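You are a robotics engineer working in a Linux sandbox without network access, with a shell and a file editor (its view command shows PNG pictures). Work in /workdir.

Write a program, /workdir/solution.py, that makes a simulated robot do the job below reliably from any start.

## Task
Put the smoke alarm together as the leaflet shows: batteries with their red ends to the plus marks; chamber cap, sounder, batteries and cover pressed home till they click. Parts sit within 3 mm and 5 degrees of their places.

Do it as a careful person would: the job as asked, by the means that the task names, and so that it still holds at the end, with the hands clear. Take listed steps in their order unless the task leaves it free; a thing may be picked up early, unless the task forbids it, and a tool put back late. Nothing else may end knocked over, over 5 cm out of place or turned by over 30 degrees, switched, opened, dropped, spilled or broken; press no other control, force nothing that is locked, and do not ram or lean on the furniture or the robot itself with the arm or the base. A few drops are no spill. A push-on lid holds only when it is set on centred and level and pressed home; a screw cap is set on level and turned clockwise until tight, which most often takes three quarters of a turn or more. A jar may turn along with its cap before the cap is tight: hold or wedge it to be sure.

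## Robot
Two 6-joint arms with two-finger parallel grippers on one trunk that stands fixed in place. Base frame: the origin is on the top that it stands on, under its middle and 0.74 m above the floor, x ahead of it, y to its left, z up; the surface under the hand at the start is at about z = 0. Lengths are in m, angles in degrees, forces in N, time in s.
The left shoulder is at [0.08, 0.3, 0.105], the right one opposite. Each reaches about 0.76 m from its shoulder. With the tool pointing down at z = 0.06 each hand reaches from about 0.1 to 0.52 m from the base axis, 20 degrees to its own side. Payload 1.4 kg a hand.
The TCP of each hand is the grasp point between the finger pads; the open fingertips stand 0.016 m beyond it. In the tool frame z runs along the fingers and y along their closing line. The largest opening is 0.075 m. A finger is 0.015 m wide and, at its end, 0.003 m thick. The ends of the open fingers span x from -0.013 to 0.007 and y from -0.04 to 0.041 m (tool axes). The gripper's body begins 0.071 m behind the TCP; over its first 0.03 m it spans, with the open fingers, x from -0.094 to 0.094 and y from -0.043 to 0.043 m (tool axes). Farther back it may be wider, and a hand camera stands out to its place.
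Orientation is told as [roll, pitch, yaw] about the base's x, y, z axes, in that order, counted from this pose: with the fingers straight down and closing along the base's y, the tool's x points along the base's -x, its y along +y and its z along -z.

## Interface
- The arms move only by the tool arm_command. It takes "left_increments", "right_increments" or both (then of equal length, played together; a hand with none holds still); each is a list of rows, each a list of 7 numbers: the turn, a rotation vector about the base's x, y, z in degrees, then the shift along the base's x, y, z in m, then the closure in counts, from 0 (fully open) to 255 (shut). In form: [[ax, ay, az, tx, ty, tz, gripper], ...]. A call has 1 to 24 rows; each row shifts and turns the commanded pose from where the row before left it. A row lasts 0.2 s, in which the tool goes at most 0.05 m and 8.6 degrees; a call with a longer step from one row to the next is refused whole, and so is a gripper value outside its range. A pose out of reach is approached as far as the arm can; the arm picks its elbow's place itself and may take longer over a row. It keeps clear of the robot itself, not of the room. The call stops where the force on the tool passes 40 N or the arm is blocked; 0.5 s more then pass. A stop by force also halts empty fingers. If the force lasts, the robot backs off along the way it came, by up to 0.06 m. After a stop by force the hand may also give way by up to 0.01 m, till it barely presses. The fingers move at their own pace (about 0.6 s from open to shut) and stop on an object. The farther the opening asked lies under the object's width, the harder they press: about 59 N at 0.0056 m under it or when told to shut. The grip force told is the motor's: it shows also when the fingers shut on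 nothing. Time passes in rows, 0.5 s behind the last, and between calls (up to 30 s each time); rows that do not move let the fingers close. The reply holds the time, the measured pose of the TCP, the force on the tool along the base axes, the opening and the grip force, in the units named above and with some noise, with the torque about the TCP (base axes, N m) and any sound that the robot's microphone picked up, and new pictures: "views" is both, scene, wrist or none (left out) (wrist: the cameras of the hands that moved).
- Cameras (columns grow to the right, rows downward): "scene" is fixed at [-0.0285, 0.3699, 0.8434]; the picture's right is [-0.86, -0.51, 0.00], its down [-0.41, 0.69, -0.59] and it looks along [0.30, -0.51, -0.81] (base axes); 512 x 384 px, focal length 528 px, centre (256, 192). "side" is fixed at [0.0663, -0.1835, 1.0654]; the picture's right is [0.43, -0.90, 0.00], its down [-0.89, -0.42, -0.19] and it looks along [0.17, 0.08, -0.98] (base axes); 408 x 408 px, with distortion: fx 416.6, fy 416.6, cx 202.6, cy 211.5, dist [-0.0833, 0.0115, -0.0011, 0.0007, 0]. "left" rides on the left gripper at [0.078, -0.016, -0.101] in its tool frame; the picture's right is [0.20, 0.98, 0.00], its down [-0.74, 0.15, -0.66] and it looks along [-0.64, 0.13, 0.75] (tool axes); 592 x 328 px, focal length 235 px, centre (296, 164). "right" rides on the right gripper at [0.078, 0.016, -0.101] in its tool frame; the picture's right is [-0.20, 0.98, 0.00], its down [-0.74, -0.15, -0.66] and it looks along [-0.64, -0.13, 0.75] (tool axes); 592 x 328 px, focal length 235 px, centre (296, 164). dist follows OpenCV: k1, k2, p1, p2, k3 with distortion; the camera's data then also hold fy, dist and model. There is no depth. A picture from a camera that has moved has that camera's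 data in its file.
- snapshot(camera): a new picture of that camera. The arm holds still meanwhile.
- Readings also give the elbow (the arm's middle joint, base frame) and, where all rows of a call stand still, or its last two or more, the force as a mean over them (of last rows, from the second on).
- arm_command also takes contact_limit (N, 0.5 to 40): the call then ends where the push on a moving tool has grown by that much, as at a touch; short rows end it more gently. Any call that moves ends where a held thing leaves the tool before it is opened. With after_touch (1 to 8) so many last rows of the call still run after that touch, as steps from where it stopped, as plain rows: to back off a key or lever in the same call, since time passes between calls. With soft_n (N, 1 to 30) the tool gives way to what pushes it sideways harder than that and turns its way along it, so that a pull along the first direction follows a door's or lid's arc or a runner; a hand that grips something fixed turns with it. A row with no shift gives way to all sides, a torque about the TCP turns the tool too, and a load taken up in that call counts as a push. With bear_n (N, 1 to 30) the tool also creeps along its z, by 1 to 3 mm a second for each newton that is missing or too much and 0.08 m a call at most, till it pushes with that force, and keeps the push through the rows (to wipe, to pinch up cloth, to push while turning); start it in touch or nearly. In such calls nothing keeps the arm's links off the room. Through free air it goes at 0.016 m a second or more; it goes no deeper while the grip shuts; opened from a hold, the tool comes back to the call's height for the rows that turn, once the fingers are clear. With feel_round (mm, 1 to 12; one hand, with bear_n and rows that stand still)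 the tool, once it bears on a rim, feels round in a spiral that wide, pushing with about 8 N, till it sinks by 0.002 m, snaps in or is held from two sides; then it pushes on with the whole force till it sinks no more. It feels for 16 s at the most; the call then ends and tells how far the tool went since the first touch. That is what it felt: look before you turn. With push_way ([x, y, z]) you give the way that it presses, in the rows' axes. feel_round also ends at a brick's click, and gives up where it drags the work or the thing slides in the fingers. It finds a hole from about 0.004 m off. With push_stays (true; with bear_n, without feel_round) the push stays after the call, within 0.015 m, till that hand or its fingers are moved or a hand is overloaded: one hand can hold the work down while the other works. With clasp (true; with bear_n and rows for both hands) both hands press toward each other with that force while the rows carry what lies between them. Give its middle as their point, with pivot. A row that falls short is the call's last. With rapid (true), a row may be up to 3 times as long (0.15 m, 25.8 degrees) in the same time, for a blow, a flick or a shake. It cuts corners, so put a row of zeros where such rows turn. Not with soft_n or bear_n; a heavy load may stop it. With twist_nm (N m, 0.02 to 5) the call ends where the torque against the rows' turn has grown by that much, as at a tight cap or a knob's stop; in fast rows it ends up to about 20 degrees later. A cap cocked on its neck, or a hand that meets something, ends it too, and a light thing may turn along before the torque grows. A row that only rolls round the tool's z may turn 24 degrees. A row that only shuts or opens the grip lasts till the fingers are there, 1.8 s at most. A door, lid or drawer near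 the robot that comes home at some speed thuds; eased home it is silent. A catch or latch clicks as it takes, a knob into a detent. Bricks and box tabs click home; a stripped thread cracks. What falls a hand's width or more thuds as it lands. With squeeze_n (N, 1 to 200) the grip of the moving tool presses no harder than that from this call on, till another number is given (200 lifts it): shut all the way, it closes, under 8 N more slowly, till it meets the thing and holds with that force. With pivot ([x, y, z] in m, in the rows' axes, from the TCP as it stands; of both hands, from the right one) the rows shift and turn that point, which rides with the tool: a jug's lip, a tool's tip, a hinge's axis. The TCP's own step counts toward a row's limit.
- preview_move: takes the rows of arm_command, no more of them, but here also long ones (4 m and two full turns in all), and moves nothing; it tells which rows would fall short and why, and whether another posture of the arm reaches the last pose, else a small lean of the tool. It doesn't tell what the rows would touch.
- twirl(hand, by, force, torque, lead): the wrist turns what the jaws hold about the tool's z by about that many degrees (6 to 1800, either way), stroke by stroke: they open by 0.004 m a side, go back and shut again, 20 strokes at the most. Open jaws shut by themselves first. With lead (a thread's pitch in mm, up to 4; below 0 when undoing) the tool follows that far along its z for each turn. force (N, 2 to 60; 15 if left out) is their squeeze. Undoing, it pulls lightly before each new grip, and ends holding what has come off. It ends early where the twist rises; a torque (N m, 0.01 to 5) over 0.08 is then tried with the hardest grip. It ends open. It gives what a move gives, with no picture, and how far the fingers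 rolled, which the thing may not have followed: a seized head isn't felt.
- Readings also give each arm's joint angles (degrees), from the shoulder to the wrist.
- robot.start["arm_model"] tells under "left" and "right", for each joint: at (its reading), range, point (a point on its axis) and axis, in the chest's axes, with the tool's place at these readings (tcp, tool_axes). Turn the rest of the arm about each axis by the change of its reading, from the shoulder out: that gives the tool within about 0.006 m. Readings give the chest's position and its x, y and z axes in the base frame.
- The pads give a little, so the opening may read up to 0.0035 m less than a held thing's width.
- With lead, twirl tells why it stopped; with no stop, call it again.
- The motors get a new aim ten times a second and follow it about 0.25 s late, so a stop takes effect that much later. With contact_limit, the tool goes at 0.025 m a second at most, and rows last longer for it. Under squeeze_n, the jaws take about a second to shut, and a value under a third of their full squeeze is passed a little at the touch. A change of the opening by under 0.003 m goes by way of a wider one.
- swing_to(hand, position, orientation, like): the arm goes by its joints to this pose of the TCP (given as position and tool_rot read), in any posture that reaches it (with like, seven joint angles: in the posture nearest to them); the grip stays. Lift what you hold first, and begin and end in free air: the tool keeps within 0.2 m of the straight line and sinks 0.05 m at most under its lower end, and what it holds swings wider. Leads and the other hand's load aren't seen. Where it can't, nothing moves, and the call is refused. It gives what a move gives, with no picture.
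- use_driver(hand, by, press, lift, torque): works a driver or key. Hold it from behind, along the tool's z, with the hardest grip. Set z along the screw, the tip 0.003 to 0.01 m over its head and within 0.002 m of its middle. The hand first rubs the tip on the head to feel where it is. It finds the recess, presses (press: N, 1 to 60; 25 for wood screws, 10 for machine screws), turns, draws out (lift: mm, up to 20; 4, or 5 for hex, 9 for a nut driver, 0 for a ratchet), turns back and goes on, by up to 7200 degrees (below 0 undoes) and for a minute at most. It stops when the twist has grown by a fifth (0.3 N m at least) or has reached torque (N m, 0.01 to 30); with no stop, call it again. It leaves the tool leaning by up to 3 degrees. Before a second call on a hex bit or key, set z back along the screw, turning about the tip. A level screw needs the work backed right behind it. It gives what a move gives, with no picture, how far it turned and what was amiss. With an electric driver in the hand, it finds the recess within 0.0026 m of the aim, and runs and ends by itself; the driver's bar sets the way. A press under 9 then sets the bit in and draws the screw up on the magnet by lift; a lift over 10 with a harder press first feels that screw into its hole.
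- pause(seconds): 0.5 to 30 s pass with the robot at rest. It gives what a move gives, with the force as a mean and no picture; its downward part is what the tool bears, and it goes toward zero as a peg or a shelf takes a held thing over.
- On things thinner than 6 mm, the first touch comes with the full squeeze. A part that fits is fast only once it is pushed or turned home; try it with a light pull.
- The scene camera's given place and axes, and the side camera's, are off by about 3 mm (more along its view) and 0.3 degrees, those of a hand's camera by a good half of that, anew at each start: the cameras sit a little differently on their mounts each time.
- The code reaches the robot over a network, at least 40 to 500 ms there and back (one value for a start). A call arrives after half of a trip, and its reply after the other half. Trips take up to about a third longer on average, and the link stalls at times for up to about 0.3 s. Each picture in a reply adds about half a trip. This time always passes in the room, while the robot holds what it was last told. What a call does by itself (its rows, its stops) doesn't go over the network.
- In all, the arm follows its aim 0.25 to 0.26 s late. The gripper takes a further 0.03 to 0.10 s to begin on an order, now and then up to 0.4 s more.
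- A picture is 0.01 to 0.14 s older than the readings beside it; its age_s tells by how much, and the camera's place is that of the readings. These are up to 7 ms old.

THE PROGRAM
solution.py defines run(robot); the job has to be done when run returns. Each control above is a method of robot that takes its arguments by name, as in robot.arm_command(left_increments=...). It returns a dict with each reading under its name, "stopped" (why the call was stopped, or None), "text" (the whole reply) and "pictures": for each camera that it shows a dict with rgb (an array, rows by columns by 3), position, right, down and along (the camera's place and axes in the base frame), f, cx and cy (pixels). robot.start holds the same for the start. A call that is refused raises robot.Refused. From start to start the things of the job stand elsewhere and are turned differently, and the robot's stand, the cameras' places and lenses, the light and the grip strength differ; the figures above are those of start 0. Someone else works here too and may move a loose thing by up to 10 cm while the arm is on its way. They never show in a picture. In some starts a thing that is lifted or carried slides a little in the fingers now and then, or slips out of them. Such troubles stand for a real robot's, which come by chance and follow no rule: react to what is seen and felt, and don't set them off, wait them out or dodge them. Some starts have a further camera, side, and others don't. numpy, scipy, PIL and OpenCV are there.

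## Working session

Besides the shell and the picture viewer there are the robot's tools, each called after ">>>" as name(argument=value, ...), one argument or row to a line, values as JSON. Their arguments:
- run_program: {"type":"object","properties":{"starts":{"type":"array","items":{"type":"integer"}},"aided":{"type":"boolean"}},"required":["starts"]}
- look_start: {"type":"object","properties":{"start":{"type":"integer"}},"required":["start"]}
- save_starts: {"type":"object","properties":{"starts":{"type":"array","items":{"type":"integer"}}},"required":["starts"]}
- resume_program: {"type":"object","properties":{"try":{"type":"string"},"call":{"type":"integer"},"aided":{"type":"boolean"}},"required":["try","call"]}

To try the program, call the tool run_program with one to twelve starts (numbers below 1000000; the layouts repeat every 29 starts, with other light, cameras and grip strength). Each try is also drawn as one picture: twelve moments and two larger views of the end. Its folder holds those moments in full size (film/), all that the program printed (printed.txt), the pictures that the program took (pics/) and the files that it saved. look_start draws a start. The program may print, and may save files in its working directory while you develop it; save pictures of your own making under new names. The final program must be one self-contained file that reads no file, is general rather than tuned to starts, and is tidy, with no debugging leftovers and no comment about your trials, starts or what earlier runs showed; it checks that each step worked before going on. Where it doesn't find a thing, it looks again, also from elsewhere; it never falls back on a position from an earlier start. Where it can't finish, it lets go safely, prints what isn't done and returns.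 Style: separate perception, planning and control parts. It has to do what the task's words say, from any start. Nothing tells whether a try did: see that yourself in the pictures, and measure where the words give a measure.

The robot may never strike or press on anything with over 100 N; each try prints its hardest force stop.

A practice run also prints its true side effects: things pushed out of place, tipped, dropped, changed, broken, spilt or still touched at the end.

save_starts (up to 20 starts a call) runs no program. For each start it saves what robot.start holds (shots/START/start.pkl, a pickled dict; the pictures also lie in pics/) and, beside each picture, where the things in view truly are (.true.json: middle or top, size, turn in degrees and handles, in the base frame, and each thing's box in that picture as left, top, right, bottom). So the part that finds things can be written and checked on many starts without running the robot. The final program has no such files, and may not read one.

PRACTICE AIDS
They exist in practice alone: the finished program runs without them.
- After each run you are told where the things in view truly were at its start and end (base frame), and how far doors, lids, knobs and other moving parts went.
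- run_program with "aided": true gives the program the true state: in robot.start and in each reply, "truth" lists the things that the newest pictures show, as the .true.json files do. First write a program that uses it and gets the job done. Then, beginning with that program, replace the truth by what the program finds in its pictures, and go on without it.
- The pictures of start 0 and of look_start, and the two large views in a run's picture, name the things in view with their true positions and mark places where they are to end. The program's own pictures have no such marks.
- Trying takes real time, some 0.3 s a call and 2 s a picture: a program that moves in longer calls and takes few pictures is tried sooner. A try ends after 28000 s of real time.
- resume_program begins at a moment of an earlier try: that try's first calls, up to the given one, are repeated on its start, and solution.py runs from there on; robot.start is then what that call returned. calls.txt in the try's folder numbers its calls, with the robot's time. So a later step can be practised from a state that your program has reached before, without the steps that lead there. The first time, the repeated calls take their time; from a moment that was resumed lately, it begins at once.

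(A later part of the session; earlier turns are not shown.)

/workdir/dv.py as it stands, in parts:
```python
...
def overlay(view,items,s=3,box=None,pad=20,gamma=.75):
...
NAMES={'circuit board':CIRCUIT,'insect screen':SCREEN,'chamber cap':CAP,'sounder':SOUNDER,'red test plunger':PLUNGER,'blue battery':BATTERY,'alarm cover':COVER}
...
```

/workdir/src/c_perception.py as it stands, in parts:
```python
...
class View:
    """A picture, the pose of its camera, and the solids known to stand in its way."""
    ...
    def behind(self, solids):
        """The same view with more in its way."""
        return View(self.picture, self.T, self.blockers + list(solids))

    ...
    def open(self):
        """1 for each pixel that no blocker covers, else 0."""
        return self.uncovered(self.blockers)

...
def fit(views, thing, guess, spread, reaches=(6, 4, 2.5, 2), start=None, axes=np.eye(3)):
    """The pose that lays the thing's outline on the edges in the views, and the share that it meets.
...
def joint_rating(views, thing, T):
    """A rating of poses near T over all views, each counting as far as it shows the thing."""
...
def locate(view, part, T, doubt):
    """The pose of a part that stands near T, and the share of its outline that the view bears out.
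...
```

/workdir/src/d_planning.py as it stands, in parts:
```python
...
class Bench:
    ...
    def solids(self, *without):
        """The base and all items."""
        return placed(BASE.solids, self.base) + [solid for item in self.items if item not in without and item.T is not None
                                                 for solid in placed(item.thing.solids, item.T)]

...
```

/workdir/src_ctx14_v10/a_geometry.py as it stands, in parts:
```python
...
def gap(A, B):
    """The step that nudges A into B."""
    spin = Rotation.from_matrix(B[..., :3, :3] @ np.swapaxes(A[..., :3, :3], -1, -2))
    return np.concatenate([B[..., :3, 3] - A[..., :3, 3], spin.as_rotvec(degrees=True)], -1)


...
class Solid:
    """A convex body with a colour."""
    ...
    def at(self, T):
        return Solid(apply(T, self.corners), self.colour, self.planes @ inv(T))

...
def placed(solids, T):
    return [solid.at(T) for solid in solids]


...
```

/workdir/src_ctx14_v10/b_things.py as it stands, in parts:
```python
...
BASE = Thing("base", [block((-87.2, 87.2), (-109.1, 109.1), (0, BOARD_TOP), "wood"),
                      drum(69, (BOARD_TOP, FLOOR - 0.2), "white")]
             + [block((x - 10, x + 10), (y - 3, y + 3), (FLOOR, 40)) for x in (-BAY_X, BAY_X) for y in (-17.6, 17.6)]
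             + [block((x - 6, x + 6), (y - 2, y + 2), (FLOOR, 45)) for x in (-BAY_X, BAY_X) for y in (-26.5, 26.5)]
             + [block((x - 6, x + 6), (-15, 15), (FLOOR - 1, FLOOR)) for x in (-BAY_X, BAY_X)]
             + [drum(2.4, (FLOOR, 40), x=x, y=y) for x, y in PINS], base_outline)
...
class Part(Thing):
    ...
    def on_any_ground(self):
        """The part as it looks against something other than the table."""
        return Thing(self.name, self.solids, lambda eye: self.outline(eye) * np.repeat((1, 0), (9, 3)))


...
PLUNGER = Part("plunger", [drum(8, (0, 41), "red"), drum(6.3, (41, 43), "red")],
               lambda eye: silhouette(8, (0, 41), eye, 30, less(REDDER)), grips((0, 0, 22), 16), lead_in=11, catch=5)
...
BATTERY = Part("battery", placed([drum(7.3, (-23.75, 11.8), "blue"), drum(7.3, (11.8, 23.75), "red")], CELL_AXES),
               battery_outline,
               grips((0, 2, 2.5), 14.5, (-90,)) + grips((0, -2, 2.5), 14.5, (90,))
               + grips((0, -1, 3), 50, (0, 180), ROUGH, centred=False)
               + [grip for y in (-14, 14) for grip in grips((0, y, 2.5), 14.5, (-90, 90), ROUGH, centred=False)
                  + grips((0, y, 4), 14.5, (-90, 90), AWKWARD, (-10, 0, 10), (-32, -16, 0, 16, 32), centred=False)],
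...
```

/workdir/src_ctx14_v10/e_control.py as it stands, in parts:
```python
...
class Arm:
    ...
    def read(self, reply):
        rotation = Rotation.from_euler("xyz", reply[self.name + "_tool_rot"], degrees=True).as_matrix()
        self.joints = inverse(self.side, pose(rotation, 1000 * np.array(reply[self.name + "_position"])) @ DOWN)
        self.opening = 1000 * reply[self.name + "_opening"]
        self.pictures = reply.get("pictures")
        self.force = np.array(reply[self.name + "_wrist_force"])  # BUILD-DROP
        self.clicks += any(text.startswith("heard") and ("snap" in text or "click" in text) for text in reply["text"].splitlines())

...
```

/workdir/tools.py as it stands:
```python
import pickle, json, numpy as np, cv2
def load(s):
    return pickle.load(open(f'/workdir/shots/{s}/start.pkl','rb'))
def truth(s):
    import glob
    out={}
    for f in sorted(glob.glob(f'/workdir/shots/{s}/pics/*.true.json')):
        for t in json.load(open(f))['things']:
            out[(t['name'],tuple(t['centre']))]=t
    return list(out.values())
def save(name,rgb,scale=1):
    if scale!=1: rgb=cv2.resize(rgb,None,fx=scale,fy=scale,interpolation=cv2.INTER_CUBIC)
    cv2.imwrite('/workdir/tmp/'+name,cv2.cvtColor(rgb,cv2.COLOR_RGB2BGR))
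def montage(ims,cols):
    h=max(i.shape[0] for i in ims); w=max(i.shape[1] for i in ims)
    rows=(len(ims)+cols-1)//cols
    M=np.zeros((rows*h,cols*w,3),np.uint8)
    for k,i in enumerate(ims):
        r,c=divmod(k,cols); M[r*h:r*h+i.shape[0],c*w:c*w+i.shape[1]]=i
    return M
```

```bash
cd /workdir && cat src/e_control.py && ls && cat dev*.py 2>/dev/null | head -120
```

```text
from d_planning import *  # BUILD-DROP
from notes import note  # BUILD-DROP


# =============================================================================
# Control
# =============================================================================

# How far each joint stops short of its aim, moving down and moving up.
LEADS = np.array([(-0.15, -0.62, -0.36, -0.33, -0.33, -0.36), (0.15, 0.48, 0.36, 0.33, 0.33, 0.3)])
# The joints' stiffness, in N mm for each degree.
STIFFNESS = np.radians([80, 80, 80, 10, 10, 10]) * 1000
# With the hand straight ahead the fingertips are closest to where they are read to be.
AHEAD = np.array([0, 20, 80, 80, 90, 0.0])


class Arm:
    """One arm: its calibration, and moves that make up for its joints' friction and softness."""

    def __init__(self, robot, name):
        self.robot, self.name, self.side = robot, name, SIDES[name]
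        self.errors, self.stand, self.mount = np.zeros(11), np.eye(4), nominal_mount(self.side)
        self.sightings, self.calibrated, self.clicks = [], False, 0
        self.closure = 0
        self.read(robot.start)
        self.hold(None, None)
        self.home, self.aim, self.strain = self.joints, self.joints, np.zeros(6)

    def read(self, reply):
        rotation = Rotation.from_euler("xyz", reply[self.name + "_tool_rot"], degrees=True).as_matrix()
        self.joints = inverse(self.side, pose(rotation, 1000 * np.array(reply[self.name + "_position"])) @ DOWN)
        self.opening = 1000 * reply[self.name + "_opening"]
        self.pictures = reply.get("pictures")
        self.force = np.array(reply[self.name + "_wrist_force"])  # BUILD-DROP
        self.clicks += any(text.startswith("heard") and ("snap" in text or "click" in text) for text in reply["text"].splitlines())

    @property
    def offsets(self):
        return self.errors[:6]

    def tool_at(self, joints):
        return self.stand @ forward(self.side, joints + self.offsets)

    @property
    def tool(self):
        return self.tool_at(self.joints)

    def solve(self, tool):
        return inverse(self.side, inv(self.stand) @ tool) - self.offsets

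    def balls(self, joints, opening=None, load=None):
        centres, radii, links = body_balls(self.side, joints + self.offsets, self.opening if opening is None else opening,
                                           self.load if load is None else load)
        return apply(self.stand, centres), radii, links

    def body_room(self, joints, opening=None, load=None):
        """How far the hand and its load are from the robot's own body."""
        load = self.load if load is None else load
        rooms = foot_room(apply(self.tool_at(joints), load[:, :3])) - load[:, 3]
        return np.minimum(guard_room(joints, self.opening if opening is None else opening), rooms.min(-1, initial=99))

    def solids(self):
        return placed(arm_solids(self.side, self.joints + self.offsets, self.opening), self.stand)

    def call(self, control, aims, **options):
        """Hands one of the robot's controls a row for each aim."""
        tools = forward(self.side, np.vstack([self.aim, aims]))
        rows = [[*map(float, step[3:]), *map(float, step[:3] / 1000), self.closure] for step in gap(tools[:-1], tools[1:])]
        try:
            return control(**{self.name + "_increments": rows}, **options)
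        except self.robot.Refused as refusal:
            raise Setback("a move of the %s arm was refused: %s" % (self.name, refusal))

    def first_barred(self, path):
        """The first posture on a path that the robot would not let the arm take, or None."""
        weights = np.abs(np.diff(path, axis=0)).max(1) / np.clip(guard_room(path[1:], self.opening), 10, 60)
        aims = path[1:][np.searchsorted(np.cumsum(weights), np.linspace(0, 0.9999 * weights.sum(), 25)[1:])]
        short = re.search(r"row (\d+):", self.call(self.robot.preview_move, aims)["text"])
        note("barred", short and (int(short[1]), aims[int(short[1]) - 1], guard_room(aims[int(short[1]) - 1], self.opening)))
        return short and aims[int(short[1]) - 1]

    def send(self, aims, **options):
        """Plays a row for each aim. Returns False if the arm was stopped on the way."""
        aims = np.clip(aims, JOINT_LOW + 0.2, JOINT_HIGH - 0.2)
        for first in range(0, len(aims), 24):
            batch = aims[first:first + 24]
            reply = self.call(self.robot.arm_command, batch, **options)
            self.read(reply)
            self.aim, stopped = batch[-1], reply["stopped"] or any("out of reach" in key for key in reply)
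            if stopped:
                self.relax(reply)
            if self.emptied:
                raise Setback("the %s slipped out of the fingers" % self.item.thing.name)
            if stopped:
                return False
        return True

    def relax(self, reply):
        """After a stop: aims the arm at where the reply shows it, so that it pushes no longer."""
        self.aim, self.strain = self.joints, np.zeros(6)
        position, orientation, like = (reply[self.name + reading] for reading in ("_position", "_tool_rot", "_joint angles"))
        with suppress(self.robot.Refused):
            self.read(self.robot.swing_to(hand=self.name, position=position, orientation=orientation, like=like))

    def spaced(self, waypoints, stride):
        """Aims along the waypoints, at most a stride apart at the tool and closer at both ends."""
        path = through(waypoints)
        tools = forward(self.side, path)
        steps = gap(tools[:-1], tools[1:])
        cost = np.maximum(norm(steps[:, :3], axis=1) / stride, norm(steps[:, 3:], axis=1) / 7.5)
        rows = np.r_[0, np.cumsum(cost)]
        marks = np.linspace(0, rows[-1], int(rows[-1]) + 2)[1:]
        if len(marks) > 1:
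            marks = np.sort(np.r_[marks, marks[0] / 3, marks[-1] - marks[0] / 3])
        return np.transpose([np.interp(marks, rows, joint) for joint in path.T])

    def follow(self, legs):
        """Moves along legs of joint waypoints, slowing down at the end of each."""
        if legs:
            legs = [np.array(leg) for leg in legs]
            legs[-1][-1] += np.where(legs[-1][-1] > legs[-1][-2], LEADS[1], LEADS[0])
            legs[0][0], self.strain = self.aim, np.zeros(6)
            if not self.send(np.vstack([self.spaced(leg, 30) for leg in legs])):
                raise Setback("the %s arm was stopped on its way" % self.name)

    def shortfall(self, tool):
        """The joint motion that takes the tool to a pose, leaving alone what is near enough."""
        way = self.solve(tool) - self.joints
        if not np.isfinite(way).all():
            raise Setback("out of the %s arm's reach" % self.name)
        way[3:] *= np.abs(way[3:]) > 0.3
        slopes = jacobian(self.side, self.joints + self.offsets)[:3, :3]
        way[:3] += np.linalg.solve(slopes, gap(self.tool_at(self.joints + way), tool)[:3])
        way[:3] *= np.abs(way[:3]) * norm(slopes, axis=0) > 0.25
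        return way

    def step(self, tool, force=0, stride=10, **options):
        """One straight move toward a pose, pressing down with the force if the hand is held up.

        Each joint is aimed past its goal by what it lags and by what the force bends it.
        """
        way, here = self.shortfall(tool), self.tool
        lag = np.clip(self.aim - self.strain - self.joints, 2 * LEADS[0] - 0.3, 2 * LEADS[1] + 0.3) * (not force)
        line_step = gap(here, self.tool_at(self.joints + way))
        count = int(max(norm(line_step[:3]) / stride, norm(line_step[3:]) / 5)) + 1
        stations = self.solve(nudged(here, line_step * np.linspace(0, 1, count + 1)[:, None]))
        if not np.isfinite(stations).all():
            raise Setback("out of the %s arm's reach" % self.name)
        ways = np.where(way != 0, np.diff(stations, axis=0), 0)
        self.strain = -force * np.degrees(jacobian(self.side, self.joints + self.offsets)[Z]) / STIFFNESS
        aims = self.strain + stations[1:] + np.where(
            ways > 0, np.maximum(LEADS[1], lag), np.where(ways < 0, np.minimum(LEADS[0], lag), lag))
        if not self.send(np.vstack([self.spaced([self.aim, aims[0]], 8), aims[1:], aims[-1]]), **options):
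            raise Setback("the %s hand met something" % self.name)

    def settle(self, tool, tolerance=0.5, tries=6):
        for _ in range(tries):
            miss = gap(self.tool, tool)
            if max(norm(miss[:2]), abs(miss[2]) / 2, norm(miss[3:]) / 1.5) < tolerance:
                break
            self.step(tool)

    def grip(self, opening, **options):
        closure = int(np.clip(255 * (1 - opening / OPENING), 0, 255))
        if closure != self.closure:
            self.closure = closure
            self.send([self.aim] * 3, **options)

    def hold(self, item, T):
        """Notes that the hand holds an item, at T in the tool's frame."""
        self.item, self.held, self.load = item, T, load_balls(item.thing, T) if item else NO_LOAD
        self.width = self.opening

    @property
    def emptied(self):
        return self.item is not None and self.opening < self.width - 4

    def rest(self):
        """Stands still for a moment and takes new readings."""
        self.read(self.robot.pause(seconds=0.8))

    def look(self):
        for _ in range(4):
            before = self.joints
            if not self.send([self.aim], views="wrist"):
                raise Setback("the %s arm was stopped while it looked" % self.name)
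            if np.abs(self.joints - before).max() < 0.4:
                break
        return View(self.pictures[self.name], self.tool @ self.mount, placed(hand_solids(self.opening), self.tool))

    def anchor(self, camera):
        """Shifts the arm's model so that the camera is where it has been seen to be."""
        self.stand = camera @ inv(self.tool @ self.mount) @ self.stand

    def calibrate_mount(self, views):
        """Finds the camera's place on the hand from pictures of the open fingers."""
        views = [View(view.picture, self.mount) for view in views]
        fingers, share = fit(views, OPEN_FINGERS, np.eye(4), (2, 2, 2, 0.1, 0.1, 0.1), (9, 6, 4, 2.5, 2))
        if share > 0.5:
            self.mount = inv(fingers) @ self.mount

    def calibrate_joints(self, base, doubt):
        """Fits joint offsets, and a shift and tilt of the whole arm, to all sightings of the base.

        Returns the pose of the base, which may lie off the given one by about the doubt.
        """
        joints, seen = (np.array(column) for column in zip(*self.sightings))
        spreads = np.outer(norm(seen[:, :3, 3], axis=1) / 200, (0.6, 0.6, 0.6, 0.2, 0.2, 0.2))
        foot = shift(*shoulder(self.side))

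        def misses(unknowns):
            self.errors = unknowns[:11]
            self.stand = nudged(foot, np.r_[self.errors[6:], 0]) @ inv(foot)
            return np.r_[(gap(self.tool_at(joints) @ self.mount @ seen, base @ standing(*unknowns[11:])) / spreads).ravel(),
                         gap(self.tool_at(AHEAD), forward(self.side, AHEAD))[:2] / 3,
                         unknowns / (1, 2, 2, 4, 4, 4, 20, 20, 10, 0.8, 0.8, doubt, doubt, doubt / 5)]

        unknowns = least_squares(misses, np.r_[self.errors, 0, 0, 0], loss="soft_l1").x
        misses(unknowns)
        return base @ standing(*unknowns[11:])
__pycache__
armlib.py
ba0.py
ba1.py
ba2.py
blend.py
build.py
cal0.py
cal1.py
cal2.py
cal3.py
det0.py
det1.py
det2.py
dev.txt
devrun.py
dv.py
e1.py
e2.py
e3.py
e4.py
e5.py
e6.py
ed.py
fing.py
inner.py
kin0.py
lint.py
lv.py
p0.py
p1.py
p2.py
p3.py
p4.py
p5.py
pb.py
pics
q1.py
q10.py
q2.py
q3.py
q4.py
q5.py
q6.py
q7.py
q8.py
q9.py
r1.py
r10.py
r11.py
r12.py
r12b.py
r12c.py
r13.py
r14.py
r2.py
r3.py
r4.py
r5.py
r6.py
r7.py
r8.py
r9.py
runs
s1.py
s2.py
s3.py
s4.py
shots
solution.py
src
src_ctx10
src_ctx11
src_ctx12_v5
src_ctx12_v6
src_ctx12_v7
src_ctx13_v7
src_ctx13_v8
src_ctx14_v10
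src_ctx14_v9
src_ctx7
src_ctx8
start0
summ.py
t8.py
t9.py
tmp
tools.py
u1.py
u2.py
u3.py
u4.py
u5.py
u6.py
v.py
vis0.py
w1.py
w2.py
w3.py
w4.py
w5.py
x1.py
x2.py
x3.py
"dev: logging proxy + truth helpers (truth is used for logging only)"
import sys;sys.path.insert(0,'/workdir/src');sys.path.insert(0,'/workdir')
from dv import *
from f_job import *
import traceback
LOG=[]
TXT=open('dev.txt','w')
def say(*a): print(*a,file=TXT,flush=True)
class Proxy:
    def __init__(s,r,drop=()):
        s.r=r;s.start=dict(r.start);s.Refused=r.Refused;s.last=r.start;s.n=0;s.truth=r.start.get('truth');s.t=0
        s.start['pictures']={k:v for k,v in (r.start.get('pictures') or {}).items() if k not in drop}
    def __getattr__(s,name):
        def f(**k):
            s.n+=1
            d=getattr(s.r,name)(**k);s.t=d.get('t',s.t)
            if d.get('truth'): s.truth=d['truth']
            ex=[l for l in d['text'].split('\n') if l.strip() and not l.startswith(('left_','right_','chest','t:','stops so far')) and 'joints allow' not in l]
            if name!='snapshot' and (ex or d['stopped']) and not d['text'].startswith('every'): say('   !',s.n,name,d.get('stopped'),ex)
            return d
        return f
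def dump(): pickle.dump(LOG,open('log.pkl','wb'))
import notes
ALL=dict(NAMES);ALL['battery rest']=BATTERY_REST
def hook(R,job):
    def near(th,T):
        c=[t for t in (R.truth or []) if ALL.get(t['name']) is th]
        return min(c,key=lambda t:norm(1000*np.array(t['centre'])-T[:3,3])) if c else None
    def tr(th,T):
        t=near(th,T)
        return 'true %s yaw %s tilt %s span %s'%(apply(inv(job.bench.base),1000*np.array(t['centre'])).round(1),t['yaw'],t['tilt'],np.round(1000*np.array(t['foot_top_z']))) if t else ''
    def stock():
        o=[]
        for it in job.bench.items:
            if it.fitted: continue
            nm=it.thing.name.split()[-1]
            if it.T is None: o.append(nm+':None');continue
            t=near(it.thing,it.T)
            e='%d'%norm(1000*np.array(t['centre'][:2])-it.T[:2,3]) if t else '?'
            if t and not it.thing.round and it.thing is not BATTERY_REST: e+='/%d'%wrapped(t['yaw']+90-heading(it.T[:3,0]))
            o.append('%s:%s(t%.1f,d%.0f)'%(nm,e,it.trust,it.doubt))
        t=[t for t in (R.truth or []) if t['name']=='leaflet']
        L=job.bench.leaflet
        o.append('leaflet:'+('None' if L is None else '%d'%norm(1000*np.array(t[0]['centre'][:2])-L[:2,3]) if t else '?'))
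        return ' '.join(o)
    def keep(tag,name,v,T,**k): LOG.append(dict(tag=tag,name=name,pic=v.picture,C=v.T,blockers=[(s.corners.astype(np.float32),s.planes.astype(np.float32)) for s in v.blockers],T=T,n=R.n,base=job.bench.base,fitted=[(i.thing.name,i.T) for i in job.bench.fitted()],truth=R.truth,**k))
    def f(tag,*a):
        if tag=='look':
            it,v,T,sh=a;say(R.n,'look',it.thing.name,gap(it.T,T),'%.2f'%sh,tr(it.thing,T) if it.fitted else '');keep(tag,it.thing.name,v,T,guess=it.T,share=sh,seated=it.fitted)
        elif tag=='hold':
            arm,v,T,sh=a;say(R.n,' hold',gap(arm.held,T),'%.2f'%sh,'at',T[:3,3],'open %.1f'%arm.opening,tr(arm.item.thing,arm.tool@T));keep(tag,arm.item.thing.name,v,T,guess=arm.held,mount=arm.mount,opening=arm.opening,share=sh)
        elif tag=='bearings':
            arm,v,C=a;say(R.n,' bearings',None if C is None else gap(arm.tool,C@inv(arm.mount)));keep(tag,arm.item and arm.item.thing.name,v,C)
        elif tag=='stock':
            say(R.n,'stock',a[0],stock())
            for v in a[1:]: keep('stock',a[0],v,None)
        elif tag=='fallen':
            p,vs,T,sh,r=a;P=inv(job.bench.base)@T;say(R.n,'fallen',p.name,apply(P,(0,0,p.height/2)).round(1),'yaw %.0f tilt %.0f share %.2f rating %.2f'%(wrapped(heading(T[:3,0])-90),np.degrees(np.arccos(min(1,T[2,2]))),sh,r),tr(p,T),'cpu %.0f'%time.process_time())
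            for v in vs: keep(tag,p.name,v,T)
        elif tag=='barred':
            if a[0]: say(R.n,'barred',a[0])
        elif tag=='plan':
            p=a[0];B=inv(job.bench.base);say(R.n,'t=%.0f cpu=%.0f'%(R.t,time.process_time()),'PLAN',p.arm.name,p.item.thing.name,'final' if p.final else 'RELAY','from',apply(B,p.start[:3,3]).round(),'to',apply(B,p.goal[:3,3]).round(),'merit %.1f open %d tips'%(p.merit,p.opening),p.grip.tips,'cost',p.grip.cost)
        elif len(a)==2 and isinstance(a[0],Arm):
            arm,goal=a;B=inv(job.bench.base);P=B@arm.tool@arm.held;G=B@goal;say(R.n,'  ',tag,gap(G,P),'F',arm.force)
        else: say(R.n,tag,*a)
    notes.HOOK[0]=f
import b_things,io
THINGS={k:v for k,v in vars(b_things).items() if isinstance(v,Thing)}
def checkpoint(job,R,extra=None):
    class P(pickle.Pickler):
        def persistent_id(s,o):
            if o is R: return 'R'
            if isinstance(o,Thing): return next((k for k,v in THINGS.items() if v is o),None)
    for a in job.bench.arms: a.pictures=None
    P(open(f'state_{R.n}.pkl','wb')).dump((job,extra,list(R.start['pictures'])));say('checkpoint',R.n)
def restore(path,R):
    class U(pickle.Unpickler):
        def persistent_load(s,k): return R if k=='R' else THINGS[k]
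    job,extra,cams=U(open('/workdir/runs/'+path,'rb')).load()
    R.n=int(path.split('_')[-1][:-4]);R.start['pictures']=dict.fromkeys(cams);return job,extra
def report(job,R):
    t=R.snapshot(camera='scene').get('truth') or []
    say('TRUE',*['%s%s y%d t%d z%s;'%(x['name'].split()[-1],apply(inv(job.bench.base),1000*np.array(x['centre'])).round(),x['yaw'],x['tilt'],np.round(1000*np.array(x['foot_top_z']))) for x in t if x['name'] in NAMES and norm(1000*np.array(x['centre'])[:2]-job.bench.base[:2,3])<80])
def monitor(R,job):
    send=Arm.send
    def f(arm,aims,**k):
        b=job.bench;j0,o0=arm.joints,arm.opening
        try: return send(arm,aims,**k)
        finally:
            if b.base is not None and arm.calibrated:
                P=through(np.vstack([j0,np.array(aims)[:-1] if len(aims)>6 else j0,arm.joints]))[::3];P=np.vstack([P,arm.joints]);o={}
                for w in (o0,arm.opening):
                    c,r,l=arm.balls(P,w,NO_LOAD);c,r=c[:,l>=2],r[l>=2]
                    for nm,S in [('base',placed(BASE.solids,b.base))]+[('easel',[b.easel()])]*(b.leaflet is not None)+[(i.thing.name,placed(i.thing.solids,i.T)) for i in b.items if i.T is not None and not (job.plan and i is job.plan.item)]:
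                        g=min((s.clearance(c)-r).min() for s in S)
                        if arm.item and len(aims)>8:
                            cc,rr,_=arm.balls(P,w);n=len(arm.load);h=min((s.clearance(cc[:,-n:])-rr[-n:]).min() for s in S)
                            if h<3: o['load-'+nm]=round(h,1)
                        if g<1.5: o[nm]=round(min(g,o.get(nm,9)),1)
                if o: say(R.n,'CLOSE',job.plan and job.plan.item.thing.name,[x.name for x in traceback.extract_stack()[-5:-1]],o)
    Arm.send=f
def drive(robot,resume=None,drop=()):
    R=Proxy(robot,drop);job=None
    try:
        if resume: job,k0=restore(resume,R);hook(R,job)
        else: job=Job(R);hook(R,job);k0=0;job.prepare()
        monitor(R,job)
        for k,st in list(enumerate(STEPS))[k0:]:
            k==7 and report(job,R);checkpoint(job,R,k);say('=====',st[0].name);job.install(*st)
        say('DONE')
    except Exception: say(traceback.format_exc());print('FAILED',traceback.format_exc().splitlines()[-1])
    try: job.finish();report(job,R);say('END calls',R.n,'t',R.t,'cpu',time.process_time())
    except Exception: say(traceback.format_exc())
    finally: dump()
```

```bash
cd /workdir && cat dv.py | head -60; for d in runs/087_*; do echo $d; grep -E "DROP|fallen|Setback|GAVE|PLAN| look " $d/dev.txt | grep -A8 DROP | cut -c1-190 | head -14; done
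```

```text
"dev helpers"
import sys;sys.path.insert(0,'/workdir/src');sys.path.insert(0,'/workdir')
import pickle,json,time,glob
from c_perception import *
from tools import *
np.set_printoptions(precision=2,suppress=True,linewidth=200)
def readq(d,h):
    T=pose(Rotation.from_euler('xyz',d[h+'_tool_rot'],degrees=True).as_matrix()@DOWN[:3,:3],1000*np.array(d[h+'_position']))
    return inverse(SIDES[h],T)
def overlay(view,items,s=3,box=None,pad=20,gamma=.75):
    im=cv2.resize((255*(view.rgb/255)**gamma).astype(np.uint8),None,fx=s,fy=s,interpolation=cv2.INTER_CUBIC);U=[]
    for th,T in items:
        o=visible_outline(view,th,T)
        if not len(o): continue
        uv=view.project(apply(T,o[:,:3]));U.append(uv)
        f,n,px=find_edges(view,moved(o,T),2);ok=f&(np.abs(((px-uv)*n).sum(1))<.7)
        for p,k in zip((uv+.5)*s-.5,ok): cv2.circle(im,(int(p[0]*16),int(p[1]*16)),16,(0,255,255) if k else (255,0,255),-1,cv2.LINE_AA,4)
    if box=='auto' and U:
        u=U[0];box=np.r_[np.maximum(u.min(0)-pad,0),u.max(0)+pad].astype(int)
    if box is not None and not isinstance(box,str): im=im[box[1]*s:box[3]*s,box[0]*s:box[2]*s]
    return im
NAMES={'circuit board':CIRCUIT,'insect screen':SCREEN,'chamber cap':CAP,'sounder':SOUNDER,'red test plunger':PLUNGER,'blue battery':BATTERY,'alarm cover':COVER}
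def tpose(t):
    c=1000*np.array(t['centre']);return standing(c[0],c[1],t['yaw']+90,max(0,c[2]-500*t['size'][2]) if c[2]-500*t['size'][2]>2 else 0)
def tboard(tr):
    r=[t for t in tr if t['name']=='battery rest'][0]
    return standing(1000*r['centre'][0],1000*r['centre'][1],r['yaw']+90)@shift(56,185)
def bundle(groups,make,par,free,reaches=(4,3,2,2,2,2),sig=3.):
    """groups: list of dict(views,T,T0,spread,[arg]); make(par,arg)->Thing"""
    par=dict(par);p0=dict(par);probes=np.vstack([np.zeros(6),0.01*np.eye(6)])
    for reach in reaches:
        H=np.eye(len(free))/sig**2;g=np.array([par[k]-p0[k] for k in free])/sig**2;R=[]
        ths={}
        def mk(k,arg):
            if (k,arg) not in ths:
                p=dict(par)
                if k: p[k]+=.01
                ths[k,arg]=make(p,arg)
            return ths[k,arg]
        for G in groups:
            th=mk(None,G.get('arg'));G['T'],G['share']=fit(G['views'],th,G['T0'],G['spread'],(reach,),G['T']);T=G['T']
            A=[];B=[];r=[]
            for v in G['views']:
                eye=apply(inv(T),v.eye);o=th.outline(eye);vis=~hidden(eye,o[:,:3],th.solids,-.6)&v.sees(apply(T,o[:,:3]))
                if not vis.any(): continue
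                f,n,px=find_edges(v,moved(o,T),reach);f&=vis
                res=lambda TT,oo:((v.project(apply(TT,oo[f,:3]))-px[f])*n[f]).sum(-1)
                m=res(nudged(T,probes),o);r.append(m[0]);B.append((m[1:]-m[0])/.01)
                a=[]
                for k in free:
                    oo=mk(k,G.get('arg')).outline(eye);a.append((res(T,oo)-m[0])/.01 if len(oo)==len(o) else 0*m[0])
                A.append(np.array(a))
            if not r: continue
            A,B,r=np.hstack(A),np.hstack(B),np.hstack(r);w=1/(1+(5*r/reach)**2)/(.3*reach)**2;R.append(r)
            S=np.diag(1/np.square(G['spread']));K=inv((B*w)@B.T+S);AB=(A*w)@B.T
            H+=(A*w)@A.T-AB@K@AB.T;g+=(A*w)@r-AB@K@((B*w)@r+S@gap(G['T0'],T))
        d=-np.linalg.solve(H,g)
        for k,x in zip(free,d): par[k]+=x
        print(reach,'med',np.median(np.abs(np.hstack(R))).round(3),'share',np.mean([G['share'] for G in groups]).round(2))
    print(', '.join(f'{k}={par[k]:.2f}({s:.2f})' for k,s in zip(free,np.sqrt(np.diag(inv(H))))))
runs/087_start14
DROP circuit board [17. 79. 72.]
38 Setback: dropped on purpose 
47 fallen circuit board [33.6 95.8 36.9] yaw -70 tilt 13 share 0.80 rating 0.80 true [33.3 95.7 36. ] yaw -69.0 tilt 13 span [11. 60.] cpu 18
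47 t=79 cpu=18 PLAN right circuit board final from [32. 93. 24.] to [ 0.  0. 31.] merit 18.9 open 55 tips [  0. -32.  12.] cost 0.0
52 look circuit board [-3.16 -1.61 -1.82 -0.49  0.06 -0.48] 0.00 
52 Setback: the circuit board is not where it was 
60 fallen circuit board [33.4 96.  36.6] yaw -70 tilt 13 share 0.83 rating 0.78 true [33.3 95.7 36. ] yaw -69.0 tilt 13 span [11. 60.] cpu 27
60 t=112 cpu=27 PLAN right circuit board final from [32. 93. 24.] to [ 0.  0. 31.] merit 18.9 open 55 tips [  0. -32.  12.] cost 0.0
64 look circuit board [-3.79 -1.57  0.93 -0.38  0.21 -0.09] 0.00 
runs/087_start22
DROP circuit board [52. 87. 80.]
35 Setback: dropped on purpose 
44 fallen circuit board [51.5 78.3 31.4] yaw -29 tilt 0 share 0.76 rating 0.76 true [49.9 77.  31. ] yaw -29.0 tilt 0 span [18. 44.] cpu 18
44 t=85 cpu=19 PLAN right circuit board final from [51. 78. 18.] to [ 0.  0. 31.] merit 19.9 open 55 tips [  0. -32.  12.] cost 0.0
48 look circuit board [ 7.42 -4.94  0.82 -0.2  -0.01 -0.11] 0.00 
48 Setback: the circuit board is not where it was 
49 t=103 cpu=23 PLAN right circuit board RELAY from [97. 65.  0.] to [  0. 210.  -0.] merit 25.1 open 55 tips [  0. -32.  12.] cost 0.0
52 look circuit board [-15.76 -26.08  -6.55   0.03   0.02  -7.95] 0.00 
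52 Setback: the circuit board is not where it was 
runs/087_start532
DROP circuit board [-3. 89. 65.]
35 Setback: dropped on purpose 
44 fallen circuit board [ -5.8 100.5  31.7] yaw -15 tilt 1 share 0.79 rating 0.82 true [ -7.2 101.9  31. ] yaw -16.0 tilt 0 span [18. 44.] cpu 18
44 t=82 cpu=19 PLAN left circuit board final from [ -6. 101.  19.] to [ 0.  0. 31.] merit 16.0 open 55 tips [  0. -32.  12.] cost 0.0
48 look circuit board [ 9.33  3.2  -7.19  0.08 -0.02  0.16] 0.00 
48 Setback: the circuit board is not where it was 
56 fallen circuit board [ -5.9 100.3  31.9] yaw -15 tilt 1 share 0.83 rating 0.80 true [ -7.2 101.9  31. ] yaw -16.0 tilt 0 span [18. 44.] cpu 27
56 t=110 cpu=28 PLAN left circuit board final from [ -6. 101.  19.] to [ 0.  0. 31.] merit 16.3 open 55 tips [  0. -32.  12.] cost 0.0
60 look circuit board [13.34 -0.72  0.11 -0.14 -0.15 -0.47] 0.00 
runs/087_start534
DROP circuit board [ 5. 20. 70.]
36 Setback: dropped on purpose 
46 fallen circuit board [ 8.5  7.6 47.3] yaw -85 tilt 5 share 0.82 rating 0.82 true [ 9.1  7.6 47. ] yaw -86.0 tilt 5 span [30. 64.] cpu 18
46 t=81 cpu=19 PLAN right circuit board final from [ 8.  9. 34.] to [ 0.  0. 31.] merit 20.3 open 55 tips [  0. -32.  12.] cost 0.0
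50 look circuit board [ 1.18  1.75  1.22  0.32 -0.1  -0.58] 0.00 
50 Setback: the circuit board is not where it was 
59 fallen circuit board [ 8.3  7.5 47.4] yaw -85 tilt 5 share 0.81 rating 0.82 true [ 9.1  7.6 47. ] yaw -86.0 tilt 5 span [30. 64.] cpu 27
59 t=110 cpu=27 PLAN right circuit board final from [ 8.  9. 34.] to [ 0.  0. 31.] merit 20.3 open 55 tips [  0. -32.  12.] cost 0.0
63 look circuit board [-1.78  1.69  8.65 -0.07 -0.23  5.74] 0.00 
runs/087_start554
DROP circuit board [10. 38. 65.]
35 Setback: dropped on purpose 
44 fallen circuit board [ 6.2 31.6 49.1] yaw -75 tilt 9 share 0.83 rating 0.80 true [ 5.2 30.7 48. ] yaw -75.0 tilt 8 span [27. 69.] cpu 19
44 t=80 cpu=19 PLAN right circuit board final from [ 6. 33. 36.] to [ 0.  0. 31.] merit 18.6 open 55 tips [  0. -32.  12.] cost 0.0
49 look circuit board [-1.41 -0.85 -1.7  -0.12  0.   -0.52] 0.00 
49 Setback: the circuit board is not where it was 
57 fallen circuit board [ 6.1 31.6 49.2] yaw -75 tilt 8 share 0.82 rating 0.83 true [ 5.2 30.7 48. ] yaw -75.0 tilt 8 span [27. 69.] cpu 28
57 t=114 cpu=28 PLAN right circuit board final from [ 6. 34. 36.] to [ 0.  0. 31.] merit 18.6 open 55 tips [  0. -32.  12.] cost 0.0
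61 look circuit board [-1.43 -2.15  0.26  0.03 -0.45 -0.45] 0.00 
runs/087_start555
DROP circuit board [ 41.  14. 100.]
39 Setback: dropped on purpose 
48 fallen circuit board [137.5  39.1  28.6] yaw 157 tilt 16 share 0.46 rating 0.52 true [144.6  45.4  13. ] yaw 151.0 tilt 0 span [ 0. 26.] cpu 19
50 t=94 cpu=21 PLAN right circuit board final from [147.  44.  -0.] to [ 0.  0. 31.] merit 17.3 open 55 tips [  0. -32.  12.] cost 2.0
54 look circuit board [-1.7   1.94  6.11  0.24 -1.01  0.28] 0.93 
56 look circuit board [-0.38  0.91  0.05  0.09 -0.23  0.02] 0.88 
58 look circuit board [-1.01  0.82 -0.21  0.16 -0.14  0.02] 0.92 
83 look circuit board [-0.15  0.11  0.31  0.32 -0.19  0.01] 0.84 true [ 0.4  0.9 43. ] yaw -90.0 tilt 0 span [30. 56.]
83 t=152 cpu=24 PLAN right insect screen final from [-177.  104.   -0.] to [ -0. -32.  38.] merit 17.8 open 62 tips [0. 0. 2.] cost 0.0
--
DROP battery [-34.  83.  81.]
241 Setback: dropped on purpose 
243 t=379 cpu=34 PLAN right battery final from [-193.   27.    0.] to [44.  1. 30.] merit 17.6 open 38 tips [0.  2.  2.5] cost 0.0
246 look battery [-0.97 -0.28  1.36 -0.02  0.06 -2.53] 0.94 
```

```bash
cd /workdir && cat > y1.py <<'E'
from dv import *
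import b_things
def mk(e):
    B=[]
    for c,p in e['blockers']:
        s=Solid.__new__(Solid);s.corners,s.planes,s.colour=c.astype(float),p.astype(float),None;B.append(s)
    return B
ims=[]
for d in sorted(glob.glob('runs/087_*')):
    L=pickle.load(open(d+'/log.pkl','rb'))
    for k,e in enumerate(L):
        if e['tag']=='look' and not e['seated'] and e['guess'][2,3]>10:
            B=mk(e);th=NAMES.get(e['name']) or BATTERY
            nb=next(i for i,s in enumerate(B) if np.allclose(s.corners.mean(0),BASE.solids[0].at(e['base']).corners.mean(0),atol=.1))
            v0=View(e['pic'],e['C'],B[:nb]);v=View(e['pic'],e['C'],B);v.open=v0.open
            T,sh=locate(v,th,e['guess'],10)
            g=th.on_any_ground()
            T2,sh2=fit([v],g,T,(3,3,3,2,2,2),(5,3,2,2))
            print(d,e['n'],e['name'],gap(e['guess'],T),'%.2f'%sh,gap(e['guess'],T2),'%.2f'%sh2,'%.2f'%joint_rating([v],th,T)(T))
            ims.append(overlay(v,[(th,T)],1))
while len(ims)%3: ims.append(0*ims[0])
ims=ims[::2][:9]
while len(ims)%3: ims.append(0*ims[0])
cv2.imwrite('tmp/a.png',np.vstack([np.hstack(ims[i:i+3]) for i in range(0,len(ims),3)])[...,::-1])
E
python3 y1.py; sed -n '/^class Solid/,/^def block/p' src/a_geometry.py
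```

```text
class Solid:
    """A convex body with a colour."""

    def __init__(self, corners, colour=None, planes=None):
        self.corners, self.colour = np.asarray(corners, float), colour
        if planes is None:
            planes = np.unique(ConvexHull(self.corners).equations.round(5), axis=0)
        self.planes = planes

    def at(self, T):
        return Solid(apply(T, self.corners), self.colour, self.planes @ inv(T))

    def clearance(self, points):
        """How far the points lie outside; never more than the true distance."""
        return (points @ self.planes[:, :3].T + self.planes[:, 3]).max(-1)

    def entry(self, eye, points, margin=0.0):
        """The share of the way from the eye to each point at which the body begins, or inf."""
        start = self.planes[:, :3] @ eye + self.planes[:, 3] - margin
        slope = (points - eye) @ self.planes[:, :3].T + 1e-9
        crossing = -start / slope
        enter = np.where(slope < 0, crossing, 0).max(-1)
        leave = np.where(slope > 0, crossing, np.inf).min(-1)
        return np.where(enter < leave, np.maximum(enter, 0), np.inf)


def block(xs, ys, zs, colour=None):Traceback (most recent call last):
  File "/workdir/y1.py", line 14, in <module>
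    nb=next(i for i,s in enumerate(B) if np.allclose(s.corners.mean(0),BASE.solids[0].at(e['base']).corners.mean(0),atol=.1))
StopIteration
```

```bash
cd /workdir && python3 - <<'E'
s=open('y1.py').read()
a=s.index("            nb=next");b=s.index("            T,sh=locate")
s=s[:a]+"            v0=View(e['pic'],e['C'],B);v=v0.behind(placed(BASE.solids,e['base'])+[x for n,T in e['fitted'] for x in placed((NAMES.get(n) or dict(plunger=PLUNGER,battery=BATTERY)[n]).solids,T)]);v.open=v0.open\n"+s[b:]
open('y1.py','w').write(s)
E
python3 y1.py
```

```text
runs/087_start14 52 circuit board [-3.16 -1.61 -1.79 -0.52  0.07 -0.48] 0.90 [-3.15 -1.49 -1.72 -0.54  0.   -0.39] 0.90 0.51
runs/087_start14 64 circuit board [-3.79 -1.57  0.94 -0.39  0.22 -0.11] 0.92 [-3.76 -1.45  1.02 -0.45  0.17 -0.03] 0.87 0.53
runs/087_start14 76 circuit board [-3.14 -1.28  0.27 -0.25  0.06  0.27] 0.88 [-3.05 -1.06  0.5  -0.21 -0.12  0.38] 0.90 0.52
runs/087_start14 88 circuit board [-3.58 -1.51  0.73 -0.39 -0.03  0.18] 0.90 [-3.47 -1.23  1.07 -0.53 -0.18  0.22] 0.91 0.54
runs/087_start14 100 circuit board [-3.61 -0.95  0.29 -0.28  0.06  0.33] 0.90 [-3.53 -0.77  0.43 -0.22  0.04  0.26] 0.88 0.54
runs/087_start14 112 circuit board [-3.6  -0.72  0.63 -0.35  0.17  0.2 ] 0.88 [-3.56 -0.59  0.77 -0.4   0.02  0.34] 0.90 0.53
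runs/087_start22 48 circuit board [-2.58  0.29  0.45  0.24 -0.51  0.01] 0.93 [-2.66  0.38  0.6   0.79 -0.8   0.31] 0.87 0.68
runs/087_start22 76 circuit board [-2.63  0.51 -0.1  -0.18 -0.26 -0.08] 0.96 [-2.71  0.48 -0.12  0.1  -0.21  0.19] 0.88 0.65
runs/087_start532 48 circuit board [-2.6   3.74 -0.16 -0.22 -0.45 -0.07] 0.95 [-2.68  3.7  -0.22 -0.43 -0.28 -0.15] 0.86 0.69
runs/087_start532 60 circuit board [-2.18  3.53 -0.29 -0.1  -0.55 -0.34] 0.96 [-2.21  3.54 -0.37 -0.12 -0.59 -0.36] 0.88 0.68
runs/087_start532 72 circuit board [-2.06  3.67 -0.37 -0.05 -0.69 -0.27] 0.95 [-2.09  3.65 -0.45 -0.08 -0.81 -0.28] 0.87 0.69
runs/087_start532 84 circuit board [-2.15  3.65 -0.38 -0.18 -0.54 -0.29] 0.91 [-2.19  3.63 -0.47 -0.24 -0.45 -0.25] 0.84 0.70
runs/087_start532 96 circuit board [-2.25  3.47 -0.44 -0.1  -0.6  -0.26] 0.95 [-2.32  3.4  -0.49 -0.46 -0.55 -0.42] 0.86 0.72
runs/087_start532 108 circuit board [-2.03  3.49 -0.05 -0.22 -0.76 -0.43] 0.94 [-1.98  3.47 -0.36 -0.52 -0.78 -0.6 ] 0.88 0.70
runs/087_start534 50 circuit board [ 4.71  2.75  3.61  0.39 -1.22 -0.27] 0.89 [ 4.68  2.82  3.77  0.56 -2.07  0.01] 0.86 0.72
runs/087_start534 63 circuit board [ 4.13  2.29  3.62  0.24 -0.95 -0.17] 0.88 [ 4.12  2.29  3.62  0.11 -1.59 -0.04] 0.85 0.74
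runs/087_start534 76 circuit board [ 4.44  2.74  3.77  0.31 -1.07 -0.06] 0.89 [ 4.38  2.78  3.83  0.38 -1.54  0.03] 0.84 0.72
runs/087_start534 89 circuit board [ 4.42  2.19  3.1   0.33 -0.97 -0.38] 0.91 [ 4.42  2.15  3.04  0.2  -1.56 -0.27] 0.82 0.75
runs/087_start534 102 circuit board [ 4.19  2.41  2.86  0.14 -1.   -0.38] 0.88 [ 4.15  2.47  2.98  0.01 -1.71 -0.27] 0.85 0.74
runs/087_start534 115 circuit board [ 4.73  1.99  3.19  0.26 -1.05 -0.25] 0.90 [ 4.74  2.02  3.23  0.17 -1.66 -0.2 ] 0.85 0.73
runs/087_start554 49 circuit board [-1.4  -0.84 -1.69 -0.11  0.01 -0.53] 0.92 [-1.3  -0.62 -1.22  0.03 -0.09 -0.52] 0.84 0.74
runs/087_start554 61 circuit board [-1.44 -2.16  0.23  0.05 -0.44 -0.45] 0.93 [-1.26 -1.96  0.76  0.17 -1.04 -0.3 ] 0.83 0.71
runs/087_start554 73 circuit board [-1.59 -1.92  0.65 -0.01 -0.39 -0.19] 0.93 [-1.52 -1.78  0.94  0.03 -0.63 -0.15] 0.85 0.77
runs/087_start554 85 circuit board [-1.47 -1.1   0.09  0.02 -0.69 -0.28] 0.94 [-1.33 -0.92  0.51  0.1  -1.28 -0.13] 0.85 0.75
runs/087_start554 97 circuit board [-1.45 -1.36  0.26  0.07 -0.4  -0.33] 0.95 [-1.35 -1.34  0.33  0.05 -0.9  -0.16] 0.88 0.72
runs/087_start554 109 circuit board [-1.83 -0.97  0.43  0.09 -0.71 -0.06] 0.92 [-1.7  -0.81  0.88  0.14 -1.17  0.01] 0.83 0.73
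runs/087_start555 293 battery [-2.64  0.16  3.04 -0.02  0.04 -0.32] 0.92 [-3.47 -0.1   4.81 -0.29  0.57 -0.55] 0.93 0.92
runs/087_start555 305 battery [-3.    0.97  2.12  0.01 -0.02  0.12] 0.99 [-2.77  1.16  1.55 -0.21  0.43  0.24] 0.87 0.93
runs/087_start555 317 battery [-2.89  0.44  3.05 -0.01  0.03  0.17] 0.96 [-3.18  0.08  4.16 -0.39  0.84  0.32] 0.94 0.93
runs/087_start555 329 battery [-3.13  0.55  2.53 -0.03  0.07 -0.47] 0.94 [-3.25  0.49  3.   -0.21  0.42 -0.75] 0.90 0.93
runs/087_start555 341 battery [-2.45  0.72  1.53  0.01 -0.01 -0.82] 0.96 [-3.17  0.49  3.17 -0.32  0.63 -1.11] 0.88 0.91
runs/087_start555 353 battery [-2.11 -0.98  3.68 -0.03  0.06 -1.32] 0.97 [-2.28 -1.11  3.69 -0.46  0.95 -1.1 ] 0.93 0.90
runs/087_start555 365 battery [-3.35  0.5   3.28 -0.03  0.06 -0.48] 0.94 [-3.87  0.31  4.44 -0.45  0.93 -0.89] 0.92 0.92
```

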